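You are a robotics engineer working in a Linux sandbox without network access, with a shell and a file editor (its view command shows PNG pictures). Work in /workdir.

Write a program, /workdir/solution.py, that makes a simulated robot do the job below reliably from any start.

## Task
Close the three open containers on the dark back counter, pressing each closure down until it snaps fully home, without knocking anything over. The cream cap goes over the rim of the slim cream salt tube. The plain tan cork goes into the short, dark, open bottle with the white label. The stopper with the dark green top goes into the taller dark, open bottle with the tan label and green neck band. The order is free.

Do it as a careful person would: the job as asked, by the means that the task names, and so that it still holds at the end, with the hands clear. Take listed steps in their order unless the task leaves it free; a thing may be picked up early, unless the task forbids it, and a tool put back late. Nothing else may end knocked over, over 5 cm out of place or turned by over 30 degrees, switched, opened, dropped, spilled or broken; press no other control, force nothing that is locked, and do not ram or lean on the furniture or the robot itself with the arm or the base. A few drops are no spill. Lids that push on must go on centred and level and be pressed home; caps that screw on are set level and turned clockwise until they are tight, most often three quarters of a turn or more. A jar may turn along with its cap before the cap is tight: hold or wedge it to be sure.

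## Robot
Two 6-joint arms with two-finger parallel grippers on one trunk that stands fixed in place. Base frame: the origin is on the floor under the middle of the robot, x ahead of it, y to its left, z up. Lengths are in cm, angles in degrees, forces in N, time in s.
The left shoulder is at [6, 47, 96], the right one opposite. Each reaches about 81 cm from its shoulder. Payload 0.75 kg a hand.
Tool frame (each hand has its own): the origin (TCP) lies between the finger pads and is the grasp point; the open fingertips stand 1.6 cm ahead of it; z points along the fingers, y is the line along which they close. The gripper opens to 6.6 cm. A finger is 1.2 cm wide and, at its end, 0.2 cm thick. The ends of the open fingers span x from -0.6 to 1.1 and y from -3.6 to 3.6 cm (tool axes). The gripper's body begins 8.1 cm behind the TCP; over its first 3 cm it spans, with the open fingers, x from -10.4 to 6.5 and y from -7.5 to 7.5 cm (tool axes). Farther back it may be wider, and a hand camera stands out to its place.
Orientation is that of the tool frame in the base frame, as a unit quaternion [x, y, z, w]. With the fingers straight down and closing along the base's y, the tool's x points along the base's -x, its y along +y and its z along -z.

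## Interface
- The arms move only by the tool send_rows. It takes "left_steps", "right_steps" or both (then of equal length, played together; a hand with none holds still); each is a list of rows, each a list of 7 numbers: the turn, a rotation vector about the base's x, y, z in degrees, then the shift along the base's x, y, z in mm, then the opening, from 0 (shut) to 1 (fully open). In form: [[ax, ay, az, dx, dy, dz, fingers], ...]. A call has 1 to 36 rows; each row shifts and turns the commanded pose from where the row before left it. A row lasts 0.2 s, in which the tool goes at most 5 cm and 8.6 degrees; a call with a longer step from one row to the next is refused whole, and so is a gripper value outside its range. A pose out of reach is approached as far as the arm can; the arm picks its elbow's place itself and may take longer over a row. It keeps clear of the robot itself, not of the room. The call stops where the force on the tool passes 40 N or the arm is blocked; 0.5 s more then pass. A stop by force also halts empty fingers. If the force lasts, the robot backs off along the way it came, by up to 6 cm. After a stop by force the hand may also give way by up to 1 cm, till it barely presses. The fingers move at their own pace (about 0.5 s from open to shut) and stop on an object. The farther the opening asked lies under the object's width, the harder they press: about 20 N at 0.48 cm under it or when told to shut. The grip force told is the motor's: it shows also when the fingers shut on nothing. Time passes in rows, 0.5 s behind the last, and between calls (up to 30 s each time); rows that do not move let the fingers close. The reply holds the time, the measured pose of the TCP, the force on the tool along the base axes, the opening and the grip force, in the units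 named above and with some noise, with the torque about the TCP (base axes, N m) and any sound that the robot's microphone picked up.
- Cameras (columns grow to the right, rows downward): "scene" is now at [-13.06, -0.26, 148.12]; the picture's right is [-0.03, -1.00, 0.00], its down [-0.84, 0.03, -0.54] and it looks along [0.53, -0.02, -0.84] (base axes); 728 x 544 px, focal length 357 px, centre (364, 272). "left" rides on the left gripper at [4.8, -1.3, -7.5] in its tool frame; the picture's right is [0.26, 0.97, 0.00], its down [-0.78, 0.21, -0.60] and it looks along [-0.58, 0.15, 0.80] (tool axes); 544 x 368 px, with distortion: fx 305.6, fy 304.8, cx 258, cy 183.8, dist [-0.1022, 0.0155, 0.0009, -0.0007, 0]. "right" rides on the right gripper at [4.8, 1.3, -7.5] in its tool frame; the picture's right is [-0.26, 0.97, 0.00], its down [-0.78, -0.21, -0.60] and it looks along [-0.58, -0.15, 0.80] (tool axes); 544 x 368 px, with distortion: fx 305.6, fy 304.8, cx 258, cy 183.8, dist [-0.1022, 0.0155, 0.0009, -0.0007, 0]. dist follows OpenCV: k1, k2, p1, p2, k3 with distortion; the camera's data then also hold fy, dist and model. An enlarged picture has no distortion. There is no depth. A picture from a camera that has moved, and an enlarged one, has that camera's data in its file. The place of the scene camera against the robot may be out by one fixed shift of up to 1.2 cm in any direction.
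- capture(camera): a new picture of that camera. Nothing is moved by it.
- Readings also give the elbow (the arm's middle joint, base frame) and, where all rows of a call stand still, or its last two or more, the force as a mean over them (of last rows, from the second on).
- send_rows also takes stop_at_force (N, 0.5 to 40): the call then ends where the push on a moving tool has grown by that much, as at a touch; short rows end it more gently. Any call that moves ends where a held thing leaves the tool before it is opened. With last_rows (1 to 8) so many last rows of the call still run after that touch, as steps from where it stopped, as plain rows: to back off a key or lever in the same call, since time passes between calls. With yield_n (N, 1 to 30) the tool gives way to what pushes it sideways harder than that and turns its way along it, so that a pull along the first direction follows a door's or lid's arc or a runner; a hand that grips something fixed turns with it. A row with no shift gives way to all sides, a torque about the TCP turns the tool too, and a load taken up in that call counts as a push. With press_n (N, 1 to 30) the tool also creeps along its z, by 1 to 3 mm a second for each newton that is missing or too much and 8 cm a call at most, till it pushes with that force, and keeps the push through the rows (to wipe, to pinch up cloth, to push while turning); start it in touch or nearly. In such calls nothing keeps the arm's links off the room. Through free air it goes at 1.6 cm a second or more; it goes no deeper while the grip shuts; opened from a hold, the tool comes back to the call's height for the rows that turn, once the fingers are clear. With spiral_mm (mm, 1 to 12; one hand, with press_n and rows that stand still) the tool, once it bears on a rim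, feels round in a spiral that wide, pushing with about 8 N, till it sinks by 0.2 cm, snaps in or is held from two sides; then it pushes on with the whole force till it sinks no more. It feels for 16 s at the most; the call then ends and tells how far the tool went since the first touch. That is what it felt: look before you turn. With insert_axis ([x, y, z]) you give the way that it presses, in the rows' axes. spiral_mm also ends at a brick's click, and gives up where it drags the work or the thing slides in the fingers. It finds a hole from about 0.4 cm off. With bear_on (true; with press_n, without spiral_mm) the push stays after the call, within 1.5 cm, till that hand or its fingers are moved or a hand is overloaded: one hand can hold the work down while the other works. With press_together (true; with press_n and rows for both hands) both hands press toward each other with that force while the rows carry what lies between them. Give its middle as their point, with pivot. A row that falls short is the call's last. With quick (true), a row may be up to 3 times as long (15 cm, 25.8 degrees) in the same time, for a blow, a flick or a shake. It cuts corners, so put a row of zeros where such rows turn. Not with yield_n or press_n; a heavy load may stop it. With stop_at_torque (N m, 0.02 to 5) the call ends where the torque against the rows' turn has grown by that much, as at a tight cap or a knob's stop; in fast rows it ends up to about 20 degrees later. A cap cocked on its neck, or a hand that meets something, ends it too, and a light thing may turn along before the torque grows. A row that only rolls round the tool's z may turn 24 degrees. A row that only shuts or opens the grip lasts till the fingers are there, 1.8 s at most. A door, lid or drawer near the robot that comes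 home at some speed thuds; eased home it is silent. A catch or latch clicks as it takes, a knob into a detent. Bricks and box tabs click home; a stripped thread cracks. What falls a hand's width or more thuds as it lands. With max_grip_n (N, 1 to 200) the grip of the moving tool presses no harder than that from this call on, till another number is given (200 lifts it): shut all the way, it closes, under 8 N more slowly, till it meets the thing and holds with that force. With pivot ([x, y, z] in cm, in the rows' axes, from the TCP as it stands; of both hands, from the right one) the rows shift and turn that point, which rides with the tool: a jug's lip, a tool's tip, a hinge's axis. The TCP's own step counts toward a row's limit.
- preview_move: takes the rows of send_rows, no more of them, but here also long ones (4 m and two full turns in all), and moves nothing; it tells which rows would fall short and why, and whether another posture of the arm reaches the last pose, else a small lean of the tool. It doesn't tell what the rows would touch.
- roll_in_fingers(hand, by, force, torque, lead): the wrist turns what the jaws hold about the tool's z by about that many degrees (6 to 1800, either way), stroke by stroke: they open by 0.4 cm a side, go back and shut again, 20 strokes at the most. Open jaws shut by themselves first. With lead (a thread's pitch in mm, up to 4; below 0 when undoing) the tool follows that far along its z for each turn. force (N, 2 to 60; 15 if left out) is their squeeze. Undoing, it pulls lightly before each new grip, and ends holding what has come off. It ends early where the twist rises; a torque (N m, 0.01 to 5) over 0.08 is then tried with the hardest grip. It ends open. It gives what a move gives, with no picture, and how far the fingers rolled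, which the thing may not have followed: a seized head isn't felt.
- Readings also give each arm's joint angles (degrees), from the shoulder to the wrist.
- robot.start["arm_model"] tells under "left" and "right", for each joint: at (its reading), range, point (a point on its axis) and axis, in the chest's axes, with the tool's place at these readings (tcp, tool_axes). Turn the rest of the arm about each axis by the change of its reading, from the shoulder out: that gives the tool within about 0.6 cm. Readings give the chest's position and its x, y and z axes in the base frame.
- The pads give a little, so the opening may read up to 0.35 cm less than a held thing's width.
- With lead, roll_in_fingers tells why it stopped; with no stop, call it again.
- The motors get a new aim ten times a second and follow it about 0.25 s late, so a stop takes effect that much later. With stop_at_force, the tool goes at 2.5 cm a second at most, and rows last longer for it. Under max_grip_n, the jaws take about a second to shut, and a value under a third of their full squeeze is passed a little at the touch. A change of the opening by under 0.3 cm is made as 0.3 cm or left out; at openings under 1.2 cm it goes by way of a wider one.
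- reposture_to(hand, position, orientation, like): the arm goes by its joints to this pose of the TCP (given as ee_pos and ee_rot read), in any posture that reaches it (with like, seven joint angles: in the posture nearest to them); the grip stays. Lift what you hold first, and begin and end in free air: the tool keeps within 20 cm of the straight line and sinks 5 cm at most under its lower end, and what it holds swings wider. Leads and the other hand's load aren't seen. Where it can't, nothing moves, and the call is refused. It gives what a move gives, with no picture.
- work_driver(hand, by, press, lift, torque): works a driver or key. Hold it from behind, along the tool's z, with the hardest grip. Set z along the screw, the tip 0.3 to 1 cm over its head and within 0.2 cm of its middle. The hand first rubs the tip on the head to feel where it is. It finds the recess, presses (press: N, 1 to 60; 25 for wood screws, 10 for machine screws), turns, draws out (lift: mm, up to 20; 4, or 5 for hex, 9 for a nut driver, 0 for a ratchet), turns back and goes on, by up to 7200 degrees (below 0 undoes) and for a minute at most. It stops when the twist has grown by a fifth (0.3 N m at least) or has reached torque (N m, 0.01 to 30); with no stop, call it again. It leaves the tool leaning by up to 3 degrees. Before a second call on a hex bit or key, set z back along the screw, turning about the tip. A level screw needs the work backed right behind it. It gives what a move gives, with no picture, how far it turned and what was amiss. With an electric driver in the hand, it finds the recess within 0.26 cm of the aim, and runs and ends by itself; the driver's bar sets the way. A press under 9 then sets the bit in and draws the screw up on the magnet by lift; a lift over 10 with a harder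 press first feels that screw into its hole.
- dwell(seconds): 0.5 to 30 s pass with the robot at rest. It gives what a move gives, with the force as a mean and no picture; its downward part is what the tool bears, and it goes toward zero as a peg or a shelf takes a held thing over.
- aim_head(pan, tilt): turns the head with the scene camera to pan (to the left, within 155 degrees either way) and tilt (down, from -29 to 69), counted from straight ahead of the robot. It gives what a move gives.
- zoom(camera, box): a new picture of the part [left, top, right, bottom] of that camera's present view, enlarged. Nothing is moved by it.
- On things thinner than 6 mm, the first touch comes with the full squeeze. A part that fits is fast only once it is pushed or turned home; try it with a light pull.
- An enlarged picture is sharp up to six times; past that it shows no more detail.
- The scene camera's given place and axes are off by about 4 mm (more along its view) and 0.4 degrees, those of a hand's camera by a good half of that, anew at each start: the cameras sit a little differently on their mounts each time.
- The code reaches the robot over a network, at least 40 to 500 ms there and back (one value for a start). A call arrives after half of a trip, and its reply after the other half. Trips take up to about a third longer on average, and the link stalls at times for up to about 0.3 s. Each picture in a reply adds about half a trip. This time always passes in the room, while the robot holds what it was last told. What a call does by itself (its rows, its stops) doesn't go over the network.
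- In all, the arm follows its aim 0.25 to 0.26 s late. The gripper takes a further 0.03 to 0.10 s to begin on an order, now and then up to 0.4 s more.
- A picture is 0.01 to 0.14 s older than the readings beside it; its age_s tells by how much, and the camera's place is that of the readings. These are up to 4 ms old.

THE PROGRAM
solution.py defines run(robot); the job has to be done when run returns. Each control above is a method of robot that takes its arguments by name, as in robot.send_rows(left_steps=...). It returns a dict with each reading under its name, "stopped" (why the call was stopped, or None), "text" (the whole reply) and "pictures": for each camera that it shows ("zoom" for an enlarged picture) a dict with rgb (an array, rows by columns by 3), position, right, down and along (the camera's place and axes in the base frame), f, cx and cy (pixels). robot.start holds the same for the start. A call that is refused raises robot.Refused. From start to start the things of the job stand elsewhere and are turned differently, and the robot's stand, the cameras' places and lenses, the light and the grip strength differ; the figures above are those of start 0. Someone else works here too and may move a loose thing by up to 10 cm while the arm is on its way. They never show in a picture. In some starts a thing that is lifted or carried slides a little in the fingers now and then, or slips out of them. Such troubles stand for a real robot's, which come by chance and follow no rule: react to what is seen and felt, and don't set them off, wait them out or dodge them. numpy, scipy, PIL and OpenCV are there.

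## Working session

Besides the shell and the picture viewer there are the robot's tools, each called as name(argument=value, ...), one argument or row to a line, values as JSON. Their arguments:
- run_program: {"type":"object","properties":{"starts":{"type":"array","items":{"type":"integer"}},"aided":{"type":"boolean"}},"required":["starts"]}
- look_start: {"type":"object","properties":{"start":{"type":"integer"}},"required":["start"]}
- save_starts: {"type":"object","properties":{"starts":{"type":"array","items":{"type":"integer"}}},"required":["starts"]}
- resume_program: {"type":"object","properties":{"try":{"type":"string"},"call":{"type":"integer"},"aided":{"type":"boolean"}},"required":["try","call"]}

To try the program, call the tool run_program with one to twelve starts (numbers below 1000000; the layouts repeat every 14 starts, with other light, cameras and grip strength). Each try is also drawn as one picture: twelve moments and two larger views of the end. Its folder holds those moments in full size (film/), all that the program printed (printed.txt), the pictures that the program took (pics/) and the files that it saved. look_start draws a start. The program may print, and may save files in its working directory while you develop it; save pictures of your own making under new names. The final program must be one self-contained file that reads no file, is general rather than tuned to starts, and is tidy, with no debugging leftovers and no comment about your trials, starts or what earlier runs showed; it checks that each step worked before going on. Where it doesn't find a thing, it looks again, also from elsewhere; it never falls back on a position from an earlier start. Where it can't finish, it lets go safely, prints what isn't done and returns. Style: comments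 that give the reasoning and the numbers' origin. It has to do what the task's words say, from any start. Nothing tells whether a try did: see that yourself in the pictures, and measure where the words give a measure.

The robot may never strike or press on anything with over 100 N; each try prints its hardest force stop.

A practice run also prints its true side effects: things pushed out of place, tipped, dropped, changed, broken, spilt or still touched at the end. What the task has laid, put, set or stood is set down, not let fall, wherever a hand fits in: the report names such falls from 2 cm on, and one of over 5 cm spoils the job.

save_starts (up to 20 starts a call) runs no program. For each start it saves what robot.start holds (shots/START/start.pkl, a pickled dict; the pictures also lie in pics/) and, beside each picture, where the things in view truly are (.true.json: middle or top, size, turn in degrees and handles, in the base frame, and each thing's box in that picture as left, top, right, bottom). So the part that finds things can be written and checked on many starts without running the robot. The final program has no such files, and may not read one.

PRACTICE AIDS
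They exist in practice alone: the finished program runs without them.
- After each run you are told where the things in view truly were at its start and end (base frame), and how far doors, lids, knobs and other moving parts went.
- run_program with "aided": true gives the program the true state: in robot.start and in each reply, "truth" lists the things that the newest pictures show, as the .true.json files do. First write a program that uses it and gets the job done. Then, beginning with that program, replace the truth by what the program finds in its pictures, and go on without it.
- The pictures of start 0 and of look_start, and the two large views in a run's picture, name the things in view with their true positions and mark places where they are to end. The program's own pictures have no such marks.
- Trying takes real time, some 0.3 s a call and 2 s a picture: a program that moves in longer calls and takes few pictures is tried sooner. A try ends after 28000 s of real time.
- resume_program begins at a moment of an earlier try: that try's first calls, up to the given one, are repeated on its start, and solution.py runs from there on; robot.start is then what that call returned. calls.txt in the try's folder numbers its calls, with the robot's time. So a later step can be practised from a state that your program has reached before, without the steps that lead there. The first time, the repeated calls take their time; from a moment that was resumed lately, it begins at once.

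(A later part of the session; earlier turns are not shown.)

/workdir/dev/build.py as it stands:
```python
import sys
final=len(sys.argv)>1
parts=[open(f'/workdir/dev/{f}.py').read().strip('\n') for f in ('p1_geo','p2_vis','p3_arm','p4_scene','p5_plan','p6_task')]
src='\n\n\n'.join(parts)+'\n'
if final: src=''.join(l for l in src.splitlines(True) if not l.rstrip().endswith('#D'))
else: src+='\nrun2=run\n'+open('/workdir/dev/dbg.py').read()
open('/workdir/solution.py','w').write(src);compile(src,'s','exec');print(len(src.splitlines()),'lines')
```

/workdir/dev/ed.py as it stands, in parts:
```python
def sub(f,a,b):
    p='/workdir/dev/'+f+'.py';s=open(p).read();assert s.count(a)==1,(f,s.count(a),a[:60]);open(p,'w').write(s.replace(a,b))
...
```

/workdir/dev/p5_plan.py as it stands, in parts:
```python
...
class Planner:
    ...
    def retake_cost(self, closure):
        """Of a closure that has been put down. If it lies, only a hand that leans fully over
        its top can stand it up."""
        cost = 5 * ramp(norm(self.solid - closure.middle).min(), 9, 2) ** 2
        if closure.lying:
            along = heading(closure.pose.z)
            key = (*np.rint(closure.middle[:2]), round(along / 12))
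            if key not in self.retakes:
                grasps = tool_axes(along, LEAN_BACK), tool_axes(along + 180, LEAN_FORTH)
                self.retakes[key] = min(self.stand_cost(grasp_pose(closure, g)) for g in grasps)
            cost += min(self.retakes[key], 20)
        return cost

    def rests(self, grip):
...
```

```bash
cd /workdir/dev && cat p2_vis.py
```

```text
# ------------------------------------------------------------------ vision

def ramp(x, zero, one):
    return np.clip((x - zero) / (one - zero), 0, 1)


def sample(image, uv, border=cv2.BORDER_CONSTANT):
    uv = uv.astype(np.float32)
    return cv2.remap(image, uv[..., 0], uv[..., 1], cv2.INTER_LINEAR, borderMode=border)


def opponent(rgb):
    """Brightness, red against green, and green against blue."""
    return np.dstack([rgb.mean(2), rgb[..., 0] - rgb[..., 1], rgb[..., 1] - rgb[..., 2]])


def slack(shift, turn):
    """How far a pose may be off, as standard deviations in cm and degrees."""
    return np.r_[np.ones(3) * shift, np.radians(np.ones(3) * turn)] + 1e-6


class View:
    """An enlarged, hence undistorted, picture from a camera that rides on a rig (the head
    or a hand). Correcting the rig's pose corrects the picture's."""

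    def __init__(self, picture, rig, mount):
        self.rgb = picture["rgb"].astype(np.float32) + 8  # the offset tames grain in the dark
        self.f, self.centre = picture["f"], np.array([picture["cx"], picture["cy"]])
        self.size = np.array(self.rgb.shape[1::-1])
        self.rig, self.mount = rig, mount
        self.tone = self.toned(self.rgb)
        self.shrunk = {}

    @staticmethod
    def toned(rgb):
        """Smoothed colour in which hue counts extra, for brown glass on a brown counter."""
        return cv2.GaussianBlur(opponent(rgb) * np.float32([1, 1.5, 1.5]), (0, 0), 1.0)

    @property
    def pose(self):
        return self.rig.pose @ self.mount

    def project(self, x):
        x = self.pose.local(x)
        return self.centre + self.f * x[..., :2] / np.maximum(x[..., 2:], 0.1)

    def shows(self, uv):
        return ((uv > 3) & (uv < self.size - 4)).all(-1)

    def pixel(self, x):
        """The size of a pixel at that point, in cm."""
        return max(self.pose.local(x)[2], 3.0) / self.f

    def normals(self, points, tangents):
        along = unit(self.project(points + 0.01 * tangents) - self.project(points))
        return along[..., ::-1] * [-1, 1]

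    def features(self, scale):
        if scale not in self.shrunk:
            self.shrunk[scale] = self.make_features(scale)
        return self.shrunk[scale]

    def make_features(self, scale):
        """The picture shrunk by scale, as six channels: edge direction (as cosine and sine
        of twice its angle, fading where the edge is faint) and likeness to each paint."""
        rgb = cv2.resize(self.rgb, None, fx=scale, fy=scale, interpolation=cv2.INTER_AREA)
        gy, gx = np.gradient(self.toned(np.sqrt(rgb)), axis=(0, 1))  # the root evens out grain
        xx, yy, xy = (gx * gx).sum(2), (gy * gy).sum(2), (gx * gy).sum(2)
        # Dividing by the strength round about leaves an edge's crest above its flanks;
        # 0.05 is the gradient of the counter's mottle.
        total = 0.5 * (xx + yy + cv2.dilate(xx + yy, np.ones((3, 3)))) + 0.05 ** 2
        # Log colour against the counter's takes out the light and the camera's cast.
        # Typical values: cream (1.2, -0.08, 0.09) or in shade (0.1, -0.08, 0.22), cork
        # (0.6, 0.17, 0.38), green (-0.2, -0.25, 0.06) or with sheen (0.3, -0.1, 0.03), and
        # brown glass (0.2, 0, 0.1); the counter itself varies by (0.5, 0.04, 0.03).
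        colour = opponent(np.log(cv2.GaussianBlur(rgb, (0, 0), 0.8))) - self.rig.counter_colour
        light, red, yellow = colour.transpose(2, 0, 1)
        cream = ramp(light + 3 * yellow, 0.3, 0.65) * ramp(red, 0.04, -0.02)
        cork = ramp(yellow, 0.12, 0.24) * ramp(red, 0.0, 0.08) * ramp(red, 0.5, 0.35)
        green = ramp(red, -0.03, -0.18) * ramp(yellow, -0.05, 0.0) * ramp(light, 0.9, 0.5)
        glass = ramp(yellow, 0.015, 0.05) * ramp(red, -0.15, -0.08) * ramp(light, -0.7, -0.3)
        return np.dstack([(xx - yy) / total, 2 * xy / total,
                          cream, cork, green, glass]).astype(np.float32)

    def snap(self, uv, normals, reach):
        """For each point, the offset along its normal to the best edge within reach (both
        in pixels), and a weight that is 0 where there is none."""
        steps = np.arange(-reach - 1, reach + 1.1, 0.5)
        lines = uv[:, None] + steps[:, None] * normals[:, None]
        beside = (normals[:, ::-1] * [-2, 2])[:, None]
        profile = np.mean([sample(self.tone, lines + k * beside, cv2.BORDER_REPLICATE)
                           for k in (-1, 0, 1)], 0)
        slope = norm(profile[:, 2:] - profile[:, :-2])
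        before, here, after, steps = slope[:, :-2], slope[:, 1:-1], slope[:, 2:], steps[2:-2]
        merit = (here >= before) * (here > after) * np.sqrt(here)
        best = (merit * np.exp(-0.5 * (steps / reach) ** 2)).argmax(1)
        a, b, c, found = (m[np.arange(len(uv)), best] for m in (before, here, after, merit > 0))
        offset = steps[best] + 0.25 * (a - c) / np.minimum(a - 2 * b + c, -1e-6)
        weight = found * ramp(b, 0.8, 2.5) * self.shows(uv)  # grain alone gives slopes under 1
        return np.where(weight > 0, offset, 0), weight


class Sight:
    """What one view should show of one body, with the parts hidden by others left out."""

    def __init__(self, view, body, blockers=(), above=-np.inf):
        self.view, self.body = view, body
        self.blockers = [b for b in blockers if b is not body]
        self.above = above
        self.pixel = view.pixel(body.top)
        self.step = max(0.1, 3 * self.pixel)
        points, tangents = body.edges(view.pose.p, self.step)
        keep = self.visible(points)
        self.share = keep.sum() / max(1, (points[:, 2] > above).sum())
        self.points, self.tangents = points[keep], tangents[keep]

    def visible(self, points):
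        world = self.body.pose.world(points)
        keep = self.view.shows(self.view.project(world)) & (points[:, 2] > self.above)
        for other in self.blockers:
            keep[keep] = in_sight(world[keep], self.view.pose.p, other.distance, 0.06)
        return keep

    def scale(self, grain):
        """The factor, in coarse steps, that shrinks the view to about grain cm a pixel."""
        return min(1.0, 2 ** (round(3 * np.log2(self.pixel / grain)) / 3))

    def outline(self):
        """World points, pixels and picture normals of the edges at the present poses."""
        world = self.body.pose.world(self.points)
        normals = self.view.normals(world, self.tangents @ self.body.pose.R.T)
        return world, self.view.project(world), normals

    def template(self):
        """World points, each with the weights that turn View.features into a score: the
        first two channels sum to the edges' match and the others to the paints'."""
        world, _, normals = self.outline()
        nx, ny = normals.T
        edge = np.zeros((len(world), 6))
        edge[:, 0], edge[:, 1] = nx * nx - ny * ny, 2 * nx * ny
        points, paints = self.body.patches(self.view.pose.p)
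        keep = self.visible(points)
        weights = np.vstack([edge / max(1, len(edge)),
                             np.eye(6)[paints[keep]] / max(1, keep.sum())])
        return np.vstack([world, self.body.pose.world(points[keep])]), weights

    def support(self):
        """The share of the outline that lies on an edge of the picture."""
        if not len(self.points):
            return 0.0
        near = max(1.0, 0.03 / self.pixel)  # the profiles are true to about 0.3 mm
        offset, weight = self.view.snap(*self.outline()[1:], 3 * near)
        return np.mean((abs(offset) < near) & (weight > 0.3))


def likeness(sums):
    """One score from 0 to 1 out of a template's channel sums: edges and paint must agree."""
    return np.maximum(sums[..., :2].sum(-1), 0) * (0.25 + 0.75 * sums[..., 2:].sum(-1))


class Adjustment:
    """Gauss-Newton on the poses of the loose bodies, each held to its first pose by its slack."""

    def __init__(self, loose):
        self.bodies = list(loose)
        self.prior = np.diag(np.concatenate(list(loose.values())) ** -2.0)
        self.total = np.zeros(len(self.prior))

    def step(self, demands):
        """Each demand asks that world points of a sight move by offsets along picture normals."""
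        left, right = self.prior.copy(), -self.prior @ self.total
        for sight, world, normals, offsets, weights in demands:
            camera = sight.view.pose
            x = camera.local(world)
            pull = np.c_[normals, -(normals * x[:, :2]).sum(1) / x[:, 2]]
            pull = (pull * sight.view.f / x[:, 2:]) @ camera.R.T
            jacobian = np.hstack([
                (int(body is sight.body) - int(body is sight.view.rig))
                * np.c_[pull, np.cross(world - body.pose.p, pull)] for body in self.bodies])
            left += jacobian.T @ (jacobian * weights[:, None])
            right += jacobian.T @ (weights * offsets)
        change = np.linalg.solve(left, right)
        self.total += change
        for body, twist in zip(self.bodies, change.reshape(-1, 6)):
            body.pose = body.pose.moved(twist[:3], twist[3:])


def refine(sights, loose, reach=0.25):
    """Draw the outlines onto the pictures' edges, from up to reach (cm) away."""
    sights = [s for s in sights if len(s.points)]
    adjustment = Adjustment(loose)
    for cm in np.geomspace(reach, 0.05, 8):
        demands = []
        for sight in sights:
            pixels = max(2.0, cm / sight.pixel)
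            world, uv, normals = sight.outline()
            offsets, weights = sight.view.snap(uv, normals, pixels)
            # Far edges are likely another thing's. Neighbours err alike, so a point
            # counts as no better than 1 pixel or 0.4 mm.
            weights /= (1 + (2.5 * offsets / pixels) ** 2) ** 2 * max(1, 0.04 / sight.pixel) ** 2
            demands.append((sight, world, normals, offsets, weights))
        adjustment.step(demands)


class Match:
    """The best place for the joint template of one view's sights, when it is slid over the
    picture by up to reach (cm), rolled (degrees) and resized."""

    def __init__(self, sights, reach, rolls=(0,), sizes=(1,)):
        self.sights = [s for s in sights if len(s.points) >= 8]
        self.score, self.goals = 0.0, []
        if not self.sights:
            return
        typical = sorted(self.sights, key=lambda s: s.pixel)[len(self.sights) // 2]
        # The farther off the thing may be, the less exact its template: use coarser pixels.
        self.scale = scale = typical.scale(0.05 + 0.015 * typical.body.shape.radius + 0.03 * reach)
        span = int(reach / typical.pixel * scale) + 1
        world, weights = map(np.vstack, zip(*[s.template() for s in self.sights]))
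        uv, weights = typical.view.project(world), np.float32(weights / len(self.sights))
        features = typical.view.features(scale)
        last = np.array(features.shape[1::-1]) - 1
        features = np.pad(features, ((span, span), (span, span), (0, 0)))
        middle, width = uv.mean(0), 2 * span + 1
        shifts = lattice(*[np.arange(-span, span + 1)] * 2)[..., ::-1]
        nearness = 1 - 0.15 * (norm(shifts) / span) ** 2  # a tie goes to the nearer match
        for roll, size in itertools.product(rolls, sizes):
            warp = size * about_up(roll)[:2, :2]
            spots = np.rint(((uv - middle) @ warp + middle + 0.5) * scale - 0.5).astype(int)
            sums = np.zeros((width, width, 6), np.float32)
            for (u, v), weight in zip(np.clip(spots, 0, last), weights):
                sums += features[v:v + width, u:u + width] * weight
            score = likeness(sums) * nearness
            if score.max() > self.score:
                self.score = score.max()
                shift = middle + shifts.reshape(-1, 2)[score.argmax()] / scale
                self.goals = [(s.outline()[1] - middle) @ warp + shift for s in self.sights]

    def demands(self):
        for sight, goal in zip(self.sights, self.goals):
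            world, now, _ = sight.outline()
            weight = np.full(len(world), 4 * self.scale ** 2 / len(world))  # half a grain
            for axis in np.eye(2):
                yield sight, world, np.tile(axis, (len(world), 1)), (goal - now) @ axis, weight


def follow(matches, loose):
    """Move the loose bodies so that they show where the matches found them."""
    adjustment = Adjustment(loose)
    for _ in range(3):
        adjustment.step([demand for match in matches for demand in match.demands()])


def scan(sight, shifts, grain):
    """The body's score at each of these shifts, which lie grain (cm) apart, in true perspective."""
    world, weights = sight.template()
    scale, scores = sight.scale(grain), []
    for part in np.array_split(shifts, len(shifts) // 250 + 1):
        uv = (sight.view.project(world[:, None] + part) + 0.5) * scale - 0.5
        scores.append(likeness(np.einsum("psc,pc->sc", sample(sight.view.features(scale), uv),
                                         np.float32(weights))))
    return np.concatenate(scores)
```

```bash
cd /workdir/dev && cat p3_arm.py
```

```text
# ------------------------------------------------------------------- robot

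class Setback(Exception):
    """A step did not work, so the job has to be looked at afresh."""


class Link:
    """The robot's controls, with refusals as setbacks and an ear for a snap in any reply."""

    def __init__(self, robot):
        self.robot, self.start = robot, robot.start
        self.snapped = False

    def call(self, control, **arguments):
        try:
            reply = getattr(self.robot, control)(**arguments)
        except self.robot.Refused as refusal:
            raise Setback(f"{control} was refused: {refusal}") from None
        self.snapped |= "snap" in reply["text"]
        return reply


def camera_pose(picture):
    axes = np.c_[picture["right"], picture["down"], picture["along"]]
    return Pose(picture["position"], Rotation.from_matrix(axes).as_matrix())


def tool_axes(yaw, tilt):
    """Fingers that close level and lean by tilt from straight down toward the bearing yaw."""
    return about_up(yaw) @ turned([0, -np.radians(tilt), 0]) @ np.diag([-1.0, 1.0, -1.0])


class Camera:
    """What the head and the hands share: a camera at self.mount on a rig at self.pose."""

    def __init__(self, link, name):
        self.link, self.name = link, name
        self.lens = link.start["pictures"][name]
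        self.counter_colour = None

    def look(self, point, radius):
        """An enlarged view that holds a ball of that radius (cm) about the point."""
        x = (self.pose @ self.mount).local(point)
        flat = x[:2] / max(x[2], 1.0)
        k1, k2 = self.lens.get("dist", (0, 0))[:2]
        r2 = min(flat @ flat, 1.5)
        size = np.array(self.lens["rgb"].shape[1::-1], float)
        centre = flat * (1 + k1 * r2 + k2 * r2 * r2) * self.lens["f"]
        centre += self.lens["cx"], self.lens["cy"]
        share = 2 * radius * self.lens["f"] / max(x[2], 1.0) / size[1]
        half = size / 2 * np.clip(share, 1 / 6, 1)  # no more detail past six times
        centre = np.clip(centre, half, size - half)
        box = np.r_[centre - half, centre + half].tolist()
        reply = self.link.call("zoom", camera=self.name, box=box)
        return View(reply["pictures"]["zoom"], self, self.mount)

    def overview(self):
        """A view of the whole work area. Most of its middle is bare, so the median colour
        there, in the first such view, is the counter's."""
        view = self.look(MIDDLE + 4 * UP, 38)
        if self.counter_colour is None:
            uv = view.project(MIDDLE + lattice(range(-8, 8), range(-15, 15), [0])[:, :, 0])
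            self.counter_colour = np.median(
                sample(opponent(np.log(view.rgb)), uv, cv2.BORDER_REPLICATE), (0, 1))
        return view


class Head(Camera):
    def __init__(self, link):
        super().__init__(link, "scene")
        self.mount = Pose([0, 0, 0])
        link.call("aim_head", pan=0, tilt=50)  # at the middle of the work area
        picture = link.call("capture", camera=self.name)["pictures"][self.name]
        self.pose = camera_pose(picture)
        self.first_view = View(picture, self, self.mount)


class Posture:
    """The elbow-up, wrist-down posture of an arm for a tool pose, in closed form."""

    UPPER, FORE, HAND = 30.59, 30.0, 19.97  # link lengths, from the joints in arm_model

    def __init__(self, shoulder, tool):
        wrist = tool.p - self.HAND * tool.z
        span = wrist - shoulder
        reach = norm(span)
        side = unit(np.cross(UP, span))
        cosine = (self.UPPER ** 2 + reach ** 2 - self.FORE ** 2) / (2 * self.UPPER * reach)
        upper = turned(-side * np.arccos(np.clip(cosine, -1, 1))) @ unit(span)
        elbow = shoulder + self.UPPER * upper
        fore = unit(wrist - elbow)
        hinge = unit(np.cross(fore, tool.z))
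        self.tool, self.reach = tool, reach
        # The joints: waist, shoulder, elbow, forearm roll, wrist pitch, wrist spin.
        self.axes = np.array([UP, side, side, fore, hinge, tool.z])
        self.points = np.array([shoulder, shoulder, elbow, wrist, wrist, wrist])

    def levers(self, point):
        """How a point that rides with the hand moves for a radian of each joint."""
        return np.cross(self.axes, point - self.points)

    @property
    def spin(self):
        """The last joint's angle in degrees; its stops are at 175 either way."""
        return np.degrees(np.arctan2(*self.axes[4] @ self.tool.R[:, :2]))

    def strain(self):
        """0 when at ease, 1 just short of a stretched arm, a straight wrist, a joint's stop,
        or the wall, which may run right along the robot's side, 60 cm from its middle."""
        _, _, side, fore, hinge, z = self.axes
        shoulder, elbow = self.points[1:3]
        stoop, roll, pitch = angle(UP, unit(elbow - shoulder)), angle(side, hinge), angle(fore, z)
        knuckle = elbow + 5.5 * np.cross(UP, side)  # where the upper arm is cranked
        return max(ramp(self.reach, 52, 59), ramp(stoop, 55, 66), ramp(roll, 30, 140),
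                   ramp(pitch, 35, 14), ramp(pitch, 105, 122), ramp(abs(self.spin), 110, 165),
                   ramp(-knuckle[1], 53, 56))

    def distance(self, x):
        """From the two long links, taken as rods 9 cm thick."""
        shoulder, elbow, wrist = self.points[1:4]
        return np.minimum(rod_distance(x, shoulder, elbow), rod_distance(x, elbow, wrist)) - 4.5


class Arm(Gripper, Camera):
    """One arm. Its motors read the tool at self.read; the cameras put it at self.pose."""

    OPEN = 6.6
    FRICTION = 15.0  # about the most that the joints add to the force reading
    STILL = (np.zeros(3), np.zeros(3))
    SHOULDER = np.eye(6)[1]
    # How far each joint gives under load (radians per N cm), from its lag against its torque.
    GIVE = np.radians([0, 1 / 320, 1 / 600, 1 / 600, 1 / 600, 0])

    def __init__(self, link, name):
        Camera.__init__(self, link, name)
        self.side = 1 if name == "left" else -1
        self.shoulder = np.add(link.start["arm_model"][name]["point"][1],
                               link.start["chest position"])
        self.shift_error, self.wrist_error = np.zeros(3), np.zeros(3)
        self.opening = 1.0
        self.drag = self.FRICTION  # the upward force that is read while the hand sinks freely
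        self.bumps = []  # poses at which the hand met something that it did not expect
        self.held = self.grip = None  # the thing in the fingers and its pose in the tool frame
        self.take(link.start)
        self.command = self.read
        self.mount = self.read.inv() @ camera_pose(self.lens)

    def take(self, reply):
        """Take in a reply's readings."""
        self.read = Pose(reply[self.name + "_ee_pos"],
                         Rotation.from_quat(reply[self.name + "_ee_rot"]).as_matrix())
        self.gap = reply[self.name + "_finger_gap"]
        self.force = np.array(reply[self.name + "_wrist_force"])
        self.posture = Posture(self.shoulder, self.read)
        self.pose = self.read.moved(self.shift_error, self.wrist_error @ self.posture.axes[3:])
        self.carry()

    def carry(self):
        if self.held:
            self.held.pose = self.pose @ self.grip

    def learn(self):
        """Keep what a fit found. The turn is put down to the three wrist joints, so that it
        carries over to other postures."""
        self.shift_error, turn = self.read.way_to(self.pose)
        self.wrist_error = np.linalg.solve(self.posture.axes[3:].T, turn)
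        if self.held:
            self.grip = self.pose.inv() @ self.held.pose

    def find_fingers(self, view):
        """Correct the camera's mount, which may be 1 cm off, by where it shows the fingers."""
        shifts = cube(1.0, 0.07)
        shift = shifts[scan(Sight(view, self), shifts, 0.06).argmax()]
        fingers = Gripper(self.pose.moved(shift), self.gap)
        sight = Sight(view, fingers)
        refine([sight], {fingers: slack(0.1, 0.2)}, 0.1)
        dbg(1, 'fingers', self.name, self.pose.local(fingers.pose.p), '%.2f' % sight.support())  #D
        if sight.support() > 0.7:
            self.mount = view.mount = fingers.pose.inv() @ view.pose

    def reading_for(self, pose):
        """What is read when the tool truly has this pose."""
        read = pose
        for _ in range(2):
            axes = Posture(self.shoulder, read).axes[3:]
            read = pose.moved(-self.shift_error, -self.wrist_error @ axes)
        return read

    def distance(self, x):
        return np.minimum(super().distance(x), self.posture.distance(x))

    def send(self, steps):
        """Play (shift in cm, turn in radians) steps, one a row."""
        rows = [np.r_[np.degrees(turn), 10 * shift, self.opening].tolist() for shift, turn in steps]
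        reply = self.link.call("send_rows", **{self.name + "_steps": rows})
        self.take(reply)
        for step in steps:
            self.command = self.command.moved(*step)
        trouble = reply["stopped"]
        if trouble and self.gap > 1.2:
            self.bumps.append(self.pose)
        if "short by" in reply["text"] or norm(self.command.p - self.read.p) > 7:
            trouble = trouble or "the arm fell short"
        if trouble:
            self.command = self.read
        if self.held and self.gap < 1.2:  # no closure is that thin anywhere
            trouble, self.held = f"the {self.held.name} slipped out of the fingers", None
        if trouble:
            raise Setback(trouble)

    def set_gap(self, gap):
        self.opening = gap / self.OPEN
        self.send([self.STILL] * 2)

    def move(self, shift, turn, speed):
        """At up to speed cm and 6 degrees a row."""
        count = int(max(norm(shift) / speed, np.degrees(norm(turn)) / 6)) + 1
        steps = [(shift / count, turn / count)] * count + [self.STILL]
        self.drag = self.FRICTION
        for first in range(0, len(steps), 36):
            self.send(steps[first:first + 36])

    def go(self, pose, speed=2.0):
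        """Straight to a true pose. Friction and weight leave the hand up to 2 cm short of it."""
        self.move(*self.command.way_to(self.reading_for(pose)), speed)

    def go_on(self, pose):
        """Farther in the direction of the last move, so that the command keeps its lead."""
        self.move(*self.pose.way_to(pose), 0.5)

    def turn_joints(self, change):
        posture = Posture(self.shoulder, self.command)
        step = change @ posture.levers(self.command.p) / 2, change @ posture.axes / 2
        self.send([step, step, self.STILL])

    def dip(self, point, drop, turns=0):
        """Lower a point of the tool frame by the shoulder, adding these turns of the joints.

        Straight moves wobble, as each joint sticks and slips in its turn. So only the shoulder
        lowers the hand, while friction keeps the other joints nearly as they were aimed.
        """
        lever = self.posture.levers(self.pose.world(point))[1]
        self.turn_joints(turns - self.SHOULDER * drop / lever[2])

    def above(self, pose, height):
        """The pose from which the shoulder alone brings the tool that far down into this one."""
        posture = Posture(self.shoulder, pose)
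        lever = posture.levers(pose.p)[1]
        return pose.moved(height * lever / lever[2], height * posture.axes[1] / lever[2])

    def steering(self, spot, goal):
        """How far a spot of the hand would miss the goal on its arc about the shoulder, and
        the turns that mend it. They go to the waist and the wrist, whose dead bands of about
        0.3 degrees are the smallest."""
        levers = self.posture.levers(spot)
        landing = np.eye(3)[:, :2] - np.outer(UP, levers[1, :2] / levers[1, 2])
        miss = (goal - spot) @ landing
        use = np.array([1, 0, 0, 0.5, 1, 0])
        turns = use * (miss @ np.linalg.pinv(use[:, None] * levers @ landing))
        turns *= max(1, 0.08 / max(norm(miss), 0.01))  # the arm ignores steps under 0.8 mm
        return norm(miss), turns / max(1, norm(turns) / np.radians(2))

    def lower(self, point, goal, near, hover):
        """Bring a point of the tool frame down toward the goal, till it is under hover cm above
        it and aimed at it within near cm. Gives False if it touches down a little early."""
        for _ in range(50):
            spot, force = self.pose.world(point), self.force[2]
            height = spot[2] - goal[2]
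            miss, turns = self.steering(spot, goal)
            dbg(2, 'lower miss%.2f' % miss, spot - goal, self.force)  #D
            if force > self.drag + 8:  # twice the reading's scatter
                dbg(0, 'BLOCKED %.1f' % height)  #D
                if height > 0.9:
                    self.bumps.append(self.pose)
                    self.dip(point, -2.0)
                    raise Setback(f"the {self.name} hand met something on its way down")
                self.drag = min(self.drag + 3, self.FRICTION)  # in case it was friction after all
                return False
            if height < 0.06 or (height < hover and miss < near):
                break
            on_course = height > hover + 3 * max(0, miss - 0.15)
            drop = np.clip(0.4 * (height - hover), 0.15, 0.6) * on_course
            self.dip(point, drop, turns * (miss > near / 2))
            if self.pose.world(point)[2] < spot[2] - 0.1:
                self.drag = np.clip(max(force, self.force[2]), 3, self.FRICTION)
        return True

    def drop_in(self, point, goal):
        """From a hover, go down in one quick step, which leaves the hand least time to stray.
        Tells whether the point sank past the goal; if not, it is raised clear again."""
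        def height():
            return self.pose.world(point)[2] - goal[2]

        for _ in range(6):
            if not self.lower(point, goal, 0.04, 0.35):
                break
            self.dip(point, 0.6 + max(0, min(height(), 0.35)))  # on a rim, 0.6 cm gives about 5 N
            if -0.3 < height() < 0.12:
                self.dip(point, 0.3)
            dbg(2, 'drop', self.pose.world(point) - goal, self.force)  #D
            if height() < 0.12:  # or else the step only took up the shoulder's dead band
                break
        if height() < -0.3:
            return True
        clear = max(height(), 0) + 0.3
        self.dip(point, -1.8)
        for _ in range(12):
            if height() < clear:
                self.dip(point, -0.4)
        self.dip(point, 1.0)  # half of the dead band
        return False

    def press(self, point, travel, limit):
        """Push a point of the tool frame straight down, 3 N harder at each step, until a
        snap is heard, it has gone travel cm or the force has passed limit N. Then ease off."""
        start = self.pose.world(point)
        lead = self.read.way_to(self.command)
        for _ in range(24):
            spot = self.pose.world(point)
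            if self.link.snapped or start[2] - spot[2] > travel or self.force[2] > limit:
                break
            # A container tilts along with the least sideways drift, so that is steered out.
            drift, turns = self.steering(spot, np.r_[start[:2], spot[2]])
            push = -3 * self.posture.levers(spot)[:, 2] * self.GIVE
            self.turn_joints(push * (drift < 0.25) + turns * (drift > 0.05))
            dbg(2, 'press', self.pose.world(point) - start, self.force, self.gap, self.link.snapped)  #D
        drift = (self.pose.world(point) - start) * [1, 1, 0]
        shift, turn = self.command.way_to(self.read.moved(*lead).moved(-drift))
        self.send([(shift / 4, turn / 4)] * 4)
        dbg(2, 'eased', self.pose.world(point) - start, self.force)  #D
```

```bash
cd /workdir/dev && cat p4_scene.py; cat dbg.py x5.py xb.py
```

```text
# --------------------------------------------------------------- the scene

PAIRS = {"cork": "short", "stopper": "tall", "cap": "tube"}
LYING = {"cork": (90, 78), "stopper": (90, 70), "cap": (90,)}  # leans that their profiles allow
HOME = 1.6  # how far a closure's foot lies under the rim when it is home
STARTED = 0.25  # and how far at least when it is past the rim, allowing for the fit's error
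# Match scores: a thing in clear view gives 0.45 to 0.9, the bare counter 0.1.
SEEN = 0.25  # enough where the thing is expected
FOUND = 0.4  # enough as the best of a search over the whole counter


def standing(name):
    return [Pose(UP * COUNTER_Z)]


def resting(name):
    """The ways a thing can rest on the counter over the origin. A closure may have fallen
    on its head or its side, with its peg up or down; that is tried every 30 degrees."""
    if name not in PAIRS:
        return standing(name)
    ways = [(0, 0), (0, 180), *itertools.product(range(0, 360, 30), LYING[name])]
    poses = [Pose([0, 0, 0], about_up(yaw) @ turned([0, np.radians(lean), 0]))
             for yaw, lean in ways]
    return [pose.moved(Thing(name, pose).way_onto(UP * COUNTER_Z)) for pose in poses]


def play(thing):
    """How a thing that rests on the counter can be off."""
    return slack([1, 1, 0.05], [3, 3, 20]) if thing.lying else slack([1, 1, 0], 0)


def wrong_way_round(sight):
    """The cap's outline is the same either way round. But the rim of its open end is over 1.13
    times as bright as what lies inside it, and that of its closed end under 1.03 times."""
    cap, view = sight.body, sight.view
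    eye = cap.pose.local(view.pose.p)
    closed = eye[2] > 0  # the end that should face the camera
    end = closed * cap.shape.height * UP
    ring = circle(36)[sight.visible(1.2 * circle(36) + end)] if cap.name == "cap" else ()
    if len(ring) < 18 or abs(unit(eye - end)[2]) < 0.3:  # hidden, or seen edge-on
        return False
    rim, inside = sample(view.tone[..., 0],
                         view.project(cap.pose.world([r * ring + end for r in (1.36, 1.05)])))
    return (np.median(rim / inside) > 1.1) == closed


class Scene:
    """Where the things are. The head camera sets the frame; the hands are fitted into it."""

    def __init__(self, link):
        self.head = Head(link)
        self.arms = [Arm(link, "left"), Arm(link, "right")]
        self.cameras = [self.head] + self.arms
        self.things = {}
        self.clutter = KDTree(np.zeros((0, 3)))  # points where other things may be
        self.glassware = np.zeros((0, 3))  # those of them that are too tall for a shadow
        self.wary = True  # whether the hands must keep off those
        self.cooler = np.array([200.0, 0, 0])  # out of the way until it has been found
        self.spots = {}  # where each closure first stood: bare counter, fit to put one down on
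        self.mishaps = []  # tool poses at which a step failed

    def missing(self):
        return [name for name in SHAPES if name not in self.things]

    def depth(self, name):
        """How far a closure's foot lies under its container's rim; -inf if it is elsewhere."""
        closure, container = self.things.get(name), self.things.get(PAIRS.get(name))
        if closure and container and norm(closure.pose.p - container.top) < 2.5:
            return container.top[2] - closure.pose.p[2]
        return -np.inf

    def sight(self, view, thing):
        others = [t for t in self.things.values() if t.name != thing.name]
        return Sight(view, thing, others + self.arms)

    def sights(self, view):
        """Of the things that are not held and show well enough."""
        held = [arm.held for arm in self.arms]
        sights = [self.sight(view, t) for t in self.things.values() if t not in held]
        return [s for s in sights if s.share > 0.3]

    def score(self, view, thing):
        """How well the view shows the thing just where it is supposed, clear of the others."""
        sight = self.sight(view, thing)
        beyond, left, _ = thing.middle - self.cooler
        room = min([max(-beyond, left)] + [b.distance(thing.middle) for b in sight.blockers])
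        if sight.share < 0.3 or room < 0.5 or wrong_way_round(sight):
            return 0.0
        return Match([sight], 0).score * sight.share ** 0.3

    def fit(self, view, thing, reach, loose):
        """Move the thing to where the view shows it, if that is within reach."""
        match = Match([self.sight(view, thing)], reach)
        if match.score > 0.6 * SEEN:
            follow([match], {thing: loose})
            refine([self.sight(view, thing)], {thing: loose})

    def candidates(self, view, name, poses):
        """The likeliest places on the counter for a thing in one of these poses, best first."""
        grain = max(0.22, 0.12 * SHAPES[name].radius)
        # A thing's looks change with its place, so each 14 cm tile has its own template.
        steps, found = np.arange(-7.2, 7.2, grain), []
        shifts = lattice(steps, steps, [0]).reshape(-1, 3)
        for tile in lattice((27, 41, 55), range(-35, 36, 14), [0]).reshape(-1, 3):
            for pose in poses:
                sight = Sight(view, Thing(name, pose.moved(tile)))
                if sight.share > 0.5:
                    scores = scan(sight, shifts, grain)
                    for _ in range(3):
                        best = shifts[scores.argmax()]
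                        found.append((scores.max(), Thing(name, sight.body.pose.moved(best))))
                        scores[norm(shifts - best) < 6 * grain] = 0
        apart = []
        for _, thing in sorted(found, key=lambda f: -f[0]):
            if len(apart) < 12 and all(norm(thing.middle - t.middle) > 6 * grain for t in apart):
                apart.append(thing)
        return sorted(apart, key=lambda thing: -self.score(view, thing))

    def inspect(self, camera, guess, poses=()):
        """Fit a thing in a close view, as guessed and in these poses at that place. Keeps
        the best fit, and tells whether it was good enough for that."""
        view = camera.look(guess.middle, 0.55 * guess.shape.height + 2)
        place = guess.middle * [1, 1, 0]
        things = [Thing(guess.name, p) for p in [guess.pose] + [p.moved(place) for p in poses]]
        for thing, reach in itertools.product(things, (1, 0.5)):
            self.fit(view, thing, reach, play(thing))
        scores = [self.score(view, thing) for thing in things]
        # A near tie goes to the pose that points the same way as the guess.
        best = things[np.argmax(np.add(scores, [0.03 * t.pose.z @ guess.pose.z for t in things]))]
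        dbg(1, 'inspect', guess.name, camera.name, '%.2f' % max(scores), np.array(scores) if len(poses) > 1 else '', best.middle, '%.0f' % best.lean, true(guess.name)); len(poses) > 1 and shot('insp', view, [self.sight(view, best)])  #D
        if max(scores) > FOUND:
            self.things[guess.name] = best
            if guess.name in PAIRS:
                self.spots.setdefault(guess.name, place + UP * COUNTER_Z)
        return max(scores) > FOUND

    def find(self, name, views, ways=resting):
        """Search these views for a thing on the counter. Tells whether it was found."""
        return any(self.inspect(view.rig, guess, ways(name))
                   for view in views for guess in self.candidates(view, name, ways(name))[:3])

    def find_on_container(self, name):
        """Tells whether a closure is seen on its container."""
        container = self.things.get(PAIRS.get(name))
        if not container:
            return False
        closure = Thing(name, Pose(container.top - UP * HOME))
        view = self.head.look(closure.top, 4)
        sight = Sight(view, closure, self.arms, above=0 if name == "cap" else HOME)
        follow([Match([sight], 1.5)], {closure: slack([0.06, 0.06, 1], 0)})
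        refine([sight], {closure: slack([0.02, 0.02, 1], 0.5)})
        dbg(1, 'on', name, '%.2f %.2f' % (Match([sight], 0).score, sight.support()), container.top - closure.pose.p, true(name, PAIRS[name])); shot('on', view, [sight])  #D
        # The bare tube is half a likeness of its cap, but bears out only a third of its outline.
        if Match([sight], 0).score < FOUND or sight.support() < 0.6:
            return False
        self.things[name] = closure
        return self.depth(name) > -0.6

    def update(self, views):
        """Look for each thing where it may be expected, and else search these views."""
        held = [arm.held.name for arm in self.arms if arm.held]
        for name in SHAPES:
            if name in held:
                continue
            old = self.things.pop(name, None)
            at_rest = old and old.lowest()[2] < COUNTER_Z + 0.5
            poses = resting(name) if at_rest and old.lying else ()  # it may have rolled on
            if not (at_rest and self.inspect(self.head, old, poses) or self.find_on_container(name)
                    or self.find(name, views)):
                self.things.pop(name, None)

    def doubted(self, arm, views):
        """Refit the hand. Gives the things that the head or the hand should see but doesn't."""
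        seen = self.align(arm, views[1], 1.5, slack(0.4, 1.5))
        verdicts = {s.body: s.body in seen for s in self.sights(views[1]) if s.share > 0.7}
        for sight in self.sights(views[0]):
            world = sight.outline()[0]
            # The arms' solids are rough, so what shows within 2 cm of them may be hidden.
            clear = np.all([in_sight(world, self.head.pose.p, a.distance, 2) for a in self.arms], 0)
            if Match([sight], 0.3).score > SEEN:
                verdicts[sight.body] = True
            elif sight.share * clear.mean() > 0.5:
                verdicts[sight.body] = False
        return [t for t, there in verdicts.items() if not there and self.depth(t.name) < -1]

    def watch(self, arm, wanted):
        """Tells whether all is still where it was; what has been moved is found again."""
        views = [self.head.overview(), arm.overview()]
        calm = True
        for old in self.doubted(arm, views):
            dbg(1, 'doubt', old.name); [shot('doubt' + v.rig.name, v, self.sights(v)) for v in views]  #D
            riders = [self.things[name] for name in PAIRS
                      if PAIRS[name] == old.name and self.depth(name) > STARTED]
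            if self.find(old.name, views):
                shift = self.things[old.name].middle - old.middle
                for rider in riders:
                    rider.pose = rider.pose.moved(shift)
                calm &= norm(shift) < 0.7
            elif old.name in PAIRS and old is not wanted:  # too low to be in the way
                del self.things[old.name]
            else:
                raise Setback(f"the {old.name} is no longer where it was")
        return calm

    def align(self, arm, view, reach, loose):
        """Fit the hand to the things that its camera shows within reach. Gives those things."""
        matches = [Match([sight], reach) for sight in self.sights(view)]
        dbg(1, 'align', arm.name, ['%s %.2f' % (m.sights[0].body.name, m.score) for m in matches if m.sights])  #D
        matches = [m for m in matches if m.score > SEEN]
        seen = [m.sights[0].body for m in matches]
        follow(matches, {arm: loose})
        refine([self.sight(view, thing) for thing in seen], {arm: loose})
        arm.carry()
        arm.learn()
        dbg(2, arm.shift_error, np.degrees(arm.wrist_error))  #D
        return seen

    def calibrate(self, views):
        """Fit the cameras, which sit differently on their mounts each time, to the things."""
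        for arm, view in zip(self.arms, views[1:]):
            arm.find_fingers(view)
            # 6 degrees of error show as 4 cm from up here, and the head adds its 1.2 cm.
            rough = Match(self.sights(view), 5.5, rolls=(-6, -3, 0, 3, 6), sizes=(0.97, 1, 1.03))
            follow([rough], {arm: slack(0.7, 4)})
            self.align(arm, view, 1.5, slack(0.7, 4))
        loose = {self.head: slack([0, 0, 0.8], [0.4, 0.4, 0])}
        loose.update({arm: slack(0.7, 2) for arm in self.arms})
        loose.update({t: play(t) for t in self.things.values()})
        refine([sight for view in views for sight in self.sights(view)], loose, 0.4)
        for arm in self.arms:
            arm.learn()
            dbg(1, 'calibrated', arm.name, arm.shift_error, np.degrees(arm.wrist_error))  #D

    def find_cooler(self):
        """Its handle is within the hand's sweep when a bottle stands at that end of the counter.
        The door's frame is the only large ring that is darker than what lies on both sides."""
        places = lattice(np.arange(35, 65, 0.4), np.arange(-46, -10, 0.4), [0]).reshape(-1, 1, 3)
        contrast = 0
        # The right arm hides one part of it at the start, and another when it is parked.
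        for view in self.head.first_view, self.head.look(MIDDLE, 100):
            inner, frame, outer = (
                sample(np.log(view.tone[..., 0]), view.project(places + cooler_frame(out)))
                for out in (-3, 0, 3))
            contrast = np.maximum(contrast, ramp(np.minimum(inner, outer) - frame, 0, 0.4))
        scores = contrast.mean(1)
        dbg(0, 'cooler', places[scores.argmax(), 0], '%.2f %.2f' % (scores.max(), scores[norm(places - places[scores.argmax()])[:, 0] > 3].max()), true('cap'))  #D
        self.cooler = places[scores.argmax(), 0]

    def map_clutter(self, view):
        """Find where other things may stand. The counter is smooth and of one colour, so over
        each spot, nothing rises past the height at which the head sees bare counter again."""
        colour = opponent(np.log(cv2.GaussianBlur(view.rgb, (0, 0), 1.2)))
        rough = cv2.GaussianBlur(norm(colour - cv2.GaussianBlur(colour, (0, 0), 3)), (0, 0), 4)
        bare = (rough < 0.028) & (abs(colour - view.rig.counter_colour) < (0.75, 0.18, 0.12)).all(2)
        known = np.zeros(bare.shape, np.uint8)
        for thing in self.things.values():
            outline = cv2.convexHull(np.int32(Sight(view, thing).outline()[1]))
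            if outline is not None:
                cv2.fillConvexPoly(known, outline, 1)
        known = cv2.dilate(known, np.ones((23, 23)))  # as far as the blurs spread an edge
        # The counter shows through a tumbler, so gaps of its size (8 by 13 cm) are filled in.
        disc = cv2.getStructuringElement(cv2.MORPH_ELLIPSE, (int(8 / view.pixel(MIDDLE)) | 1,) * 2)
        crowded = cv2.morphologyEx(np.uint8(~bare & (known == 0)), cv2.MORPH_CLOSE, disc)
        spots = lattice(range(20, 72, 2), range(-48, 49, 2), [COUNTER_Z]).reshape(-1, 1, 3)
        cells = spots + UP * np.arange(0, 40, 2)[:, None]
        bare, crowded, known = (
            sample(np.float32(mask), view.project(cells), cv2.BORDER_REPLICATE) > 0.5
            for mask in (bare, crowded, known))
        bare &= ~crowded | (cells[..., 2] > COUNTER_Z + 13)
        strange = np.logical_and.accumulate(~bare, 1) & ~known
        filled = np.logical_or.accumulate(strange[:, ::-1], 1)[:, ::-1]
        for thing in self.things.values():
            filled &= norm((spots - thing.middle)[..., :2]) > thing.shape.radius + 3
        # Specks under 4 cm are the counter's mottle; what is hidden up to 8 cm stands farther back.
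        filled &= filled[:, 2:3] & strange[:, :4].any(1, keepdims=True)
        self.clutter = KDTree(cells[filled])
        # From 10 cm up; over 24 cm, what the head sees is the back wall.
        self.glassware = cells[:, :13][filled[:, :13] & filled[:, 5:6]]
import pickle,time
LOG=open('dbg.txt','w');ROBOT=None
def dbg(level,*a):
    print(' '*level+'[%d]'%(ROBOT.n if ROBOT else 0),*a,file=LOG,flush=True)

np.set_printoptions(precision=2,suppress=True,linewidth=200)
class Rec:
    def __init__(s,robot):
        s._r=robot;s.start=robot.start;s.Refused=robot.Refused;s.log=[];s.T=tru(robot.start);s.n=0;s.scene=None;s.states=[]
    def __getattr__(s,n):
        if n.startswith('__'): raise AttributeError(n)
        def f(**kw):
            s.n+=1
            if n=='zoom': s.states.append(state(s.scene,s.n))
            r=getattr(s._r,n)(**kw);s.log.append((n,kw,r));s.T.update(tru(r))
            ex=[l for l in r['text'].split('\n') if not l.startswith(('t:','left_','right_','chest','head pan','left joints','right joints'))]
            if ex and n not in('zoom','capture'): dbg(0,'#',n,ex)
            return r
        return f
    def save(s): pickle.dump((s.start,s.log),open('log.pkl','wb'));pickle.dump(s.states,open('states.pkl','wb'))
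def tkey(o):
    n=o['name']
    if n=='salt tube': return 'tube'
    if n=='salt tube cap': return 'cap'
    if n=='gin bottle' and 'size' in o:
        h=max(o['size'])
        return 'short' if h<18 else ('tall' if h<22 else None)
    if n=='gin bottle stopper': return 'cork' if min(o['size'])<2.6 else 'stopper'
def tru(r): return {tkey(o):o for o in r.get('truth',[]) if tkey(o)}
def draw(view,sights,scale=1):
    im=(255*((view.rgb[:,:,::-1]-8)/255.)**.7).astype(np.uint8)
    im=cv2.resize(im,None,fx=scale,fy=scale,interpolation=cv2.INTER_CUBIC)
    for s in sights:
        if s.view is view and len(s.points):
            for u,v in (s.outline()[1]+.5)*scale-.5: cv2.circle(im,(int(u*16),int(v*16)),10,(0,255,0),-1,cv2.LINE_AA,4)
    return im
def true(*ks): return ' '.join(f"{k}{ROBOT.T[k]['centre']}t{ROBOT.T[k].get('tilt')}" for k in ks if k in ROBOT.T)
def shot(tag,v,ss): cv2.imwrite(f'd{ROBOT.n:03d}_{tag}.jpg',draw(v,ss))
def yt(R): z=R[:,2];return '%d/%d'%(round(np.degrees(np.arctan2(z[1],z[0]))),round(np.degrees(np.arccos(-z[2]))))
def run(robot):
    global ROBOT
    ROBOT=robot=Rec(robot)
    try: run2(robot)
    finally: robot.save()

def state(sc,n):
    import sys
    f=sys._getframe();st=[];loc={}
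    while f:
        st.append(f.f_code.co_name)
        for k in('arm','closure','container'):
            if k not in loc and hasattr(f.f_locals.get(k),'name'): loc[k]=f.f_locals[k].name
        f=f.f_back
    P=lambda p:p and (p.p.copy(),p.R.copy())
    return dict(n=n,stack=st[3:14],loc=loc,head=(P(sc.head.pose),sc.head.counter_colour),clutter=np.int8(sc.clutter.data),things={k:P(t.pose) for k,t in sc.things.items()},
      arms=[dict(poses={k:P(getattr(a,k)) for k in('pose','read','command','mount','grip')},held=a.held and a.held.name,**{k:np.copy(getattr(a,k)) if getattr(a,k) is not None else None for k in('gap','shift_error','wrist_error','counter_colour')}) for a in sc.arms])
# every closure is dropped once from 2-6 cm, while it is first lifted
X={}
def once(k):
    new=k not in X;X[k]=1;return new
r0=Job.rise
def rise(s,arm):
    if arm.held and once(arm.held.name):
        h=np.random.default_rng(int(abs(arm.read.p[0])*1000)).uniform(3,7)
        arm.move(h*UP,np.zeros(3),1.0)
        dbg(0,'XDROP',arm.held.name,arm.held.middle)
        ROBOT.send_rows(**{arm.name+'_steps':[[0]*6+[.8]]*4});arm.send([arm.STILL]*2)
    r0(s,arm)
Job.rise=rise
# build solution.py with an experiment file appended instead of run()
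import sys,subprocess
subprocess.run(['python3','/workdir/dev/build.py']);s=open('/workdir/solution.py').read()
open('/workdir/solution.py','w').write(s+'\n'+open(sys.argv[1]).read())
```

```bash
cd /workdir/dev && cat ed.py u19.py && python3 - <<'E'
from ed import *
sub('p5_plan','''            cost += min(self.retakes[key], 20)
        return cost
''','''            cost += min(self.retakes[key], 20)
        return cost + 25 * (closure.lean > 135)  # on its head, it is worse off than on its side
''')
E
python3 build.py && timeout 550 python3 u19.py 2>&1 | tail -30
```

```text
def sub(f,a,b):
    p='/workdir/dev/'+f+'.py';s=open(p).read();assert s.count(a)==1,(f,s.count(a),a[:60]);open(p,'w').write(s.replace(a,b))
def cut(f,a,z,b):
    "replace from a up to (not including) z; z=None: to the end"
    p='/workdir/dev/'+f+'.py';s=open(p).read();assert s.count(a)==1,(f,s.count(a),a[:60]);i=s.index(a);j=s.index(z,i) if z else len(s);open(p,'w').write(s[:i]+b+s[j:])
from snap import *
import time
G=code(True);P=G['Planner'];yt=G['yt'];G['dbg']=lambda *a:0
for run,n,name in(('027_start42',780,'cap'),('027_start43',690,'cap'),('027_start44',190,'cork'),('027_start42',340,'cap')):
    S=load(run)[2];n=[s['n'] for s in S if s['n']<n and 'survey' in s['stack'] and 'overview' in s['stack'] and 'search' not in s['stack']][-3]
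    j=restore(G,run,n);sc=j.scene;sc.things.update(restore(G,run,[s['n'] for s in S if s['n']>n and 'watch' in s['stack']][0]).things);sc.map_clutter(sc.head.overview());sc.spots={k:j.cap+d for k,d in zip('abc',([0,0,74],[-2,8,74],[-1,-8,74]))}
    for a in sc.arms:
        t=time.time();p=P(sc,a,name);c,g=p.best_recovery();o=[run,n,a.name,'%.1f %.1f'%(p.best_pick()[0],c),g and yt(g.R)]
        if c<100: a.held=p.closure;a.grip=g.inv()@a.held.pose;c,g=P(sc,a,name).best_rest();o+=['rest %.1f'%c,yt(g.R),g.p,(g@a.grip).z];a.held=None
        print(*o,'t%.0f'%(time.time()-t))
1895 lines
027_start42 770 left 100.0 23.8 -113/5 rest 18.8 12/10 [41.11  6.02 76.55] [-0.21  0.98  0.01] t2
027_start42 770 right 100.0 40.2 67/34 rest 34.5 -12/10 [ 42.11 -10.02  76.55] [-0.21 -0.98  0.01] t0
027_start43 674 left 100.0 100.0 None t0
027_start43 674 right 100.0 30.2 12/5 rest 24.7 -168/10 [37.45 -4.9  76.53] [-0.97 -0.21  0.09] t1
027_start44 149 left 100.0 45.2 120/34 rest 41.8 60/44 [30.98 15.96 76.42] [ 0.49  0.85 -0.21] t3
027_start44 149 right 100.0 100.0 None t0
027_start42 326 left 100.0 46.8 -84/44 rest 43.4 -72/34 [40.7   6.94 76.53] [ 0.3  -0.93 -0.21] t1
027_start42 326 right 100.0 50.1 144/24 rest 48.7 72/34 [42.7  -2.94 76.65] [ 0.26  0.81 -0.52] t3
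```

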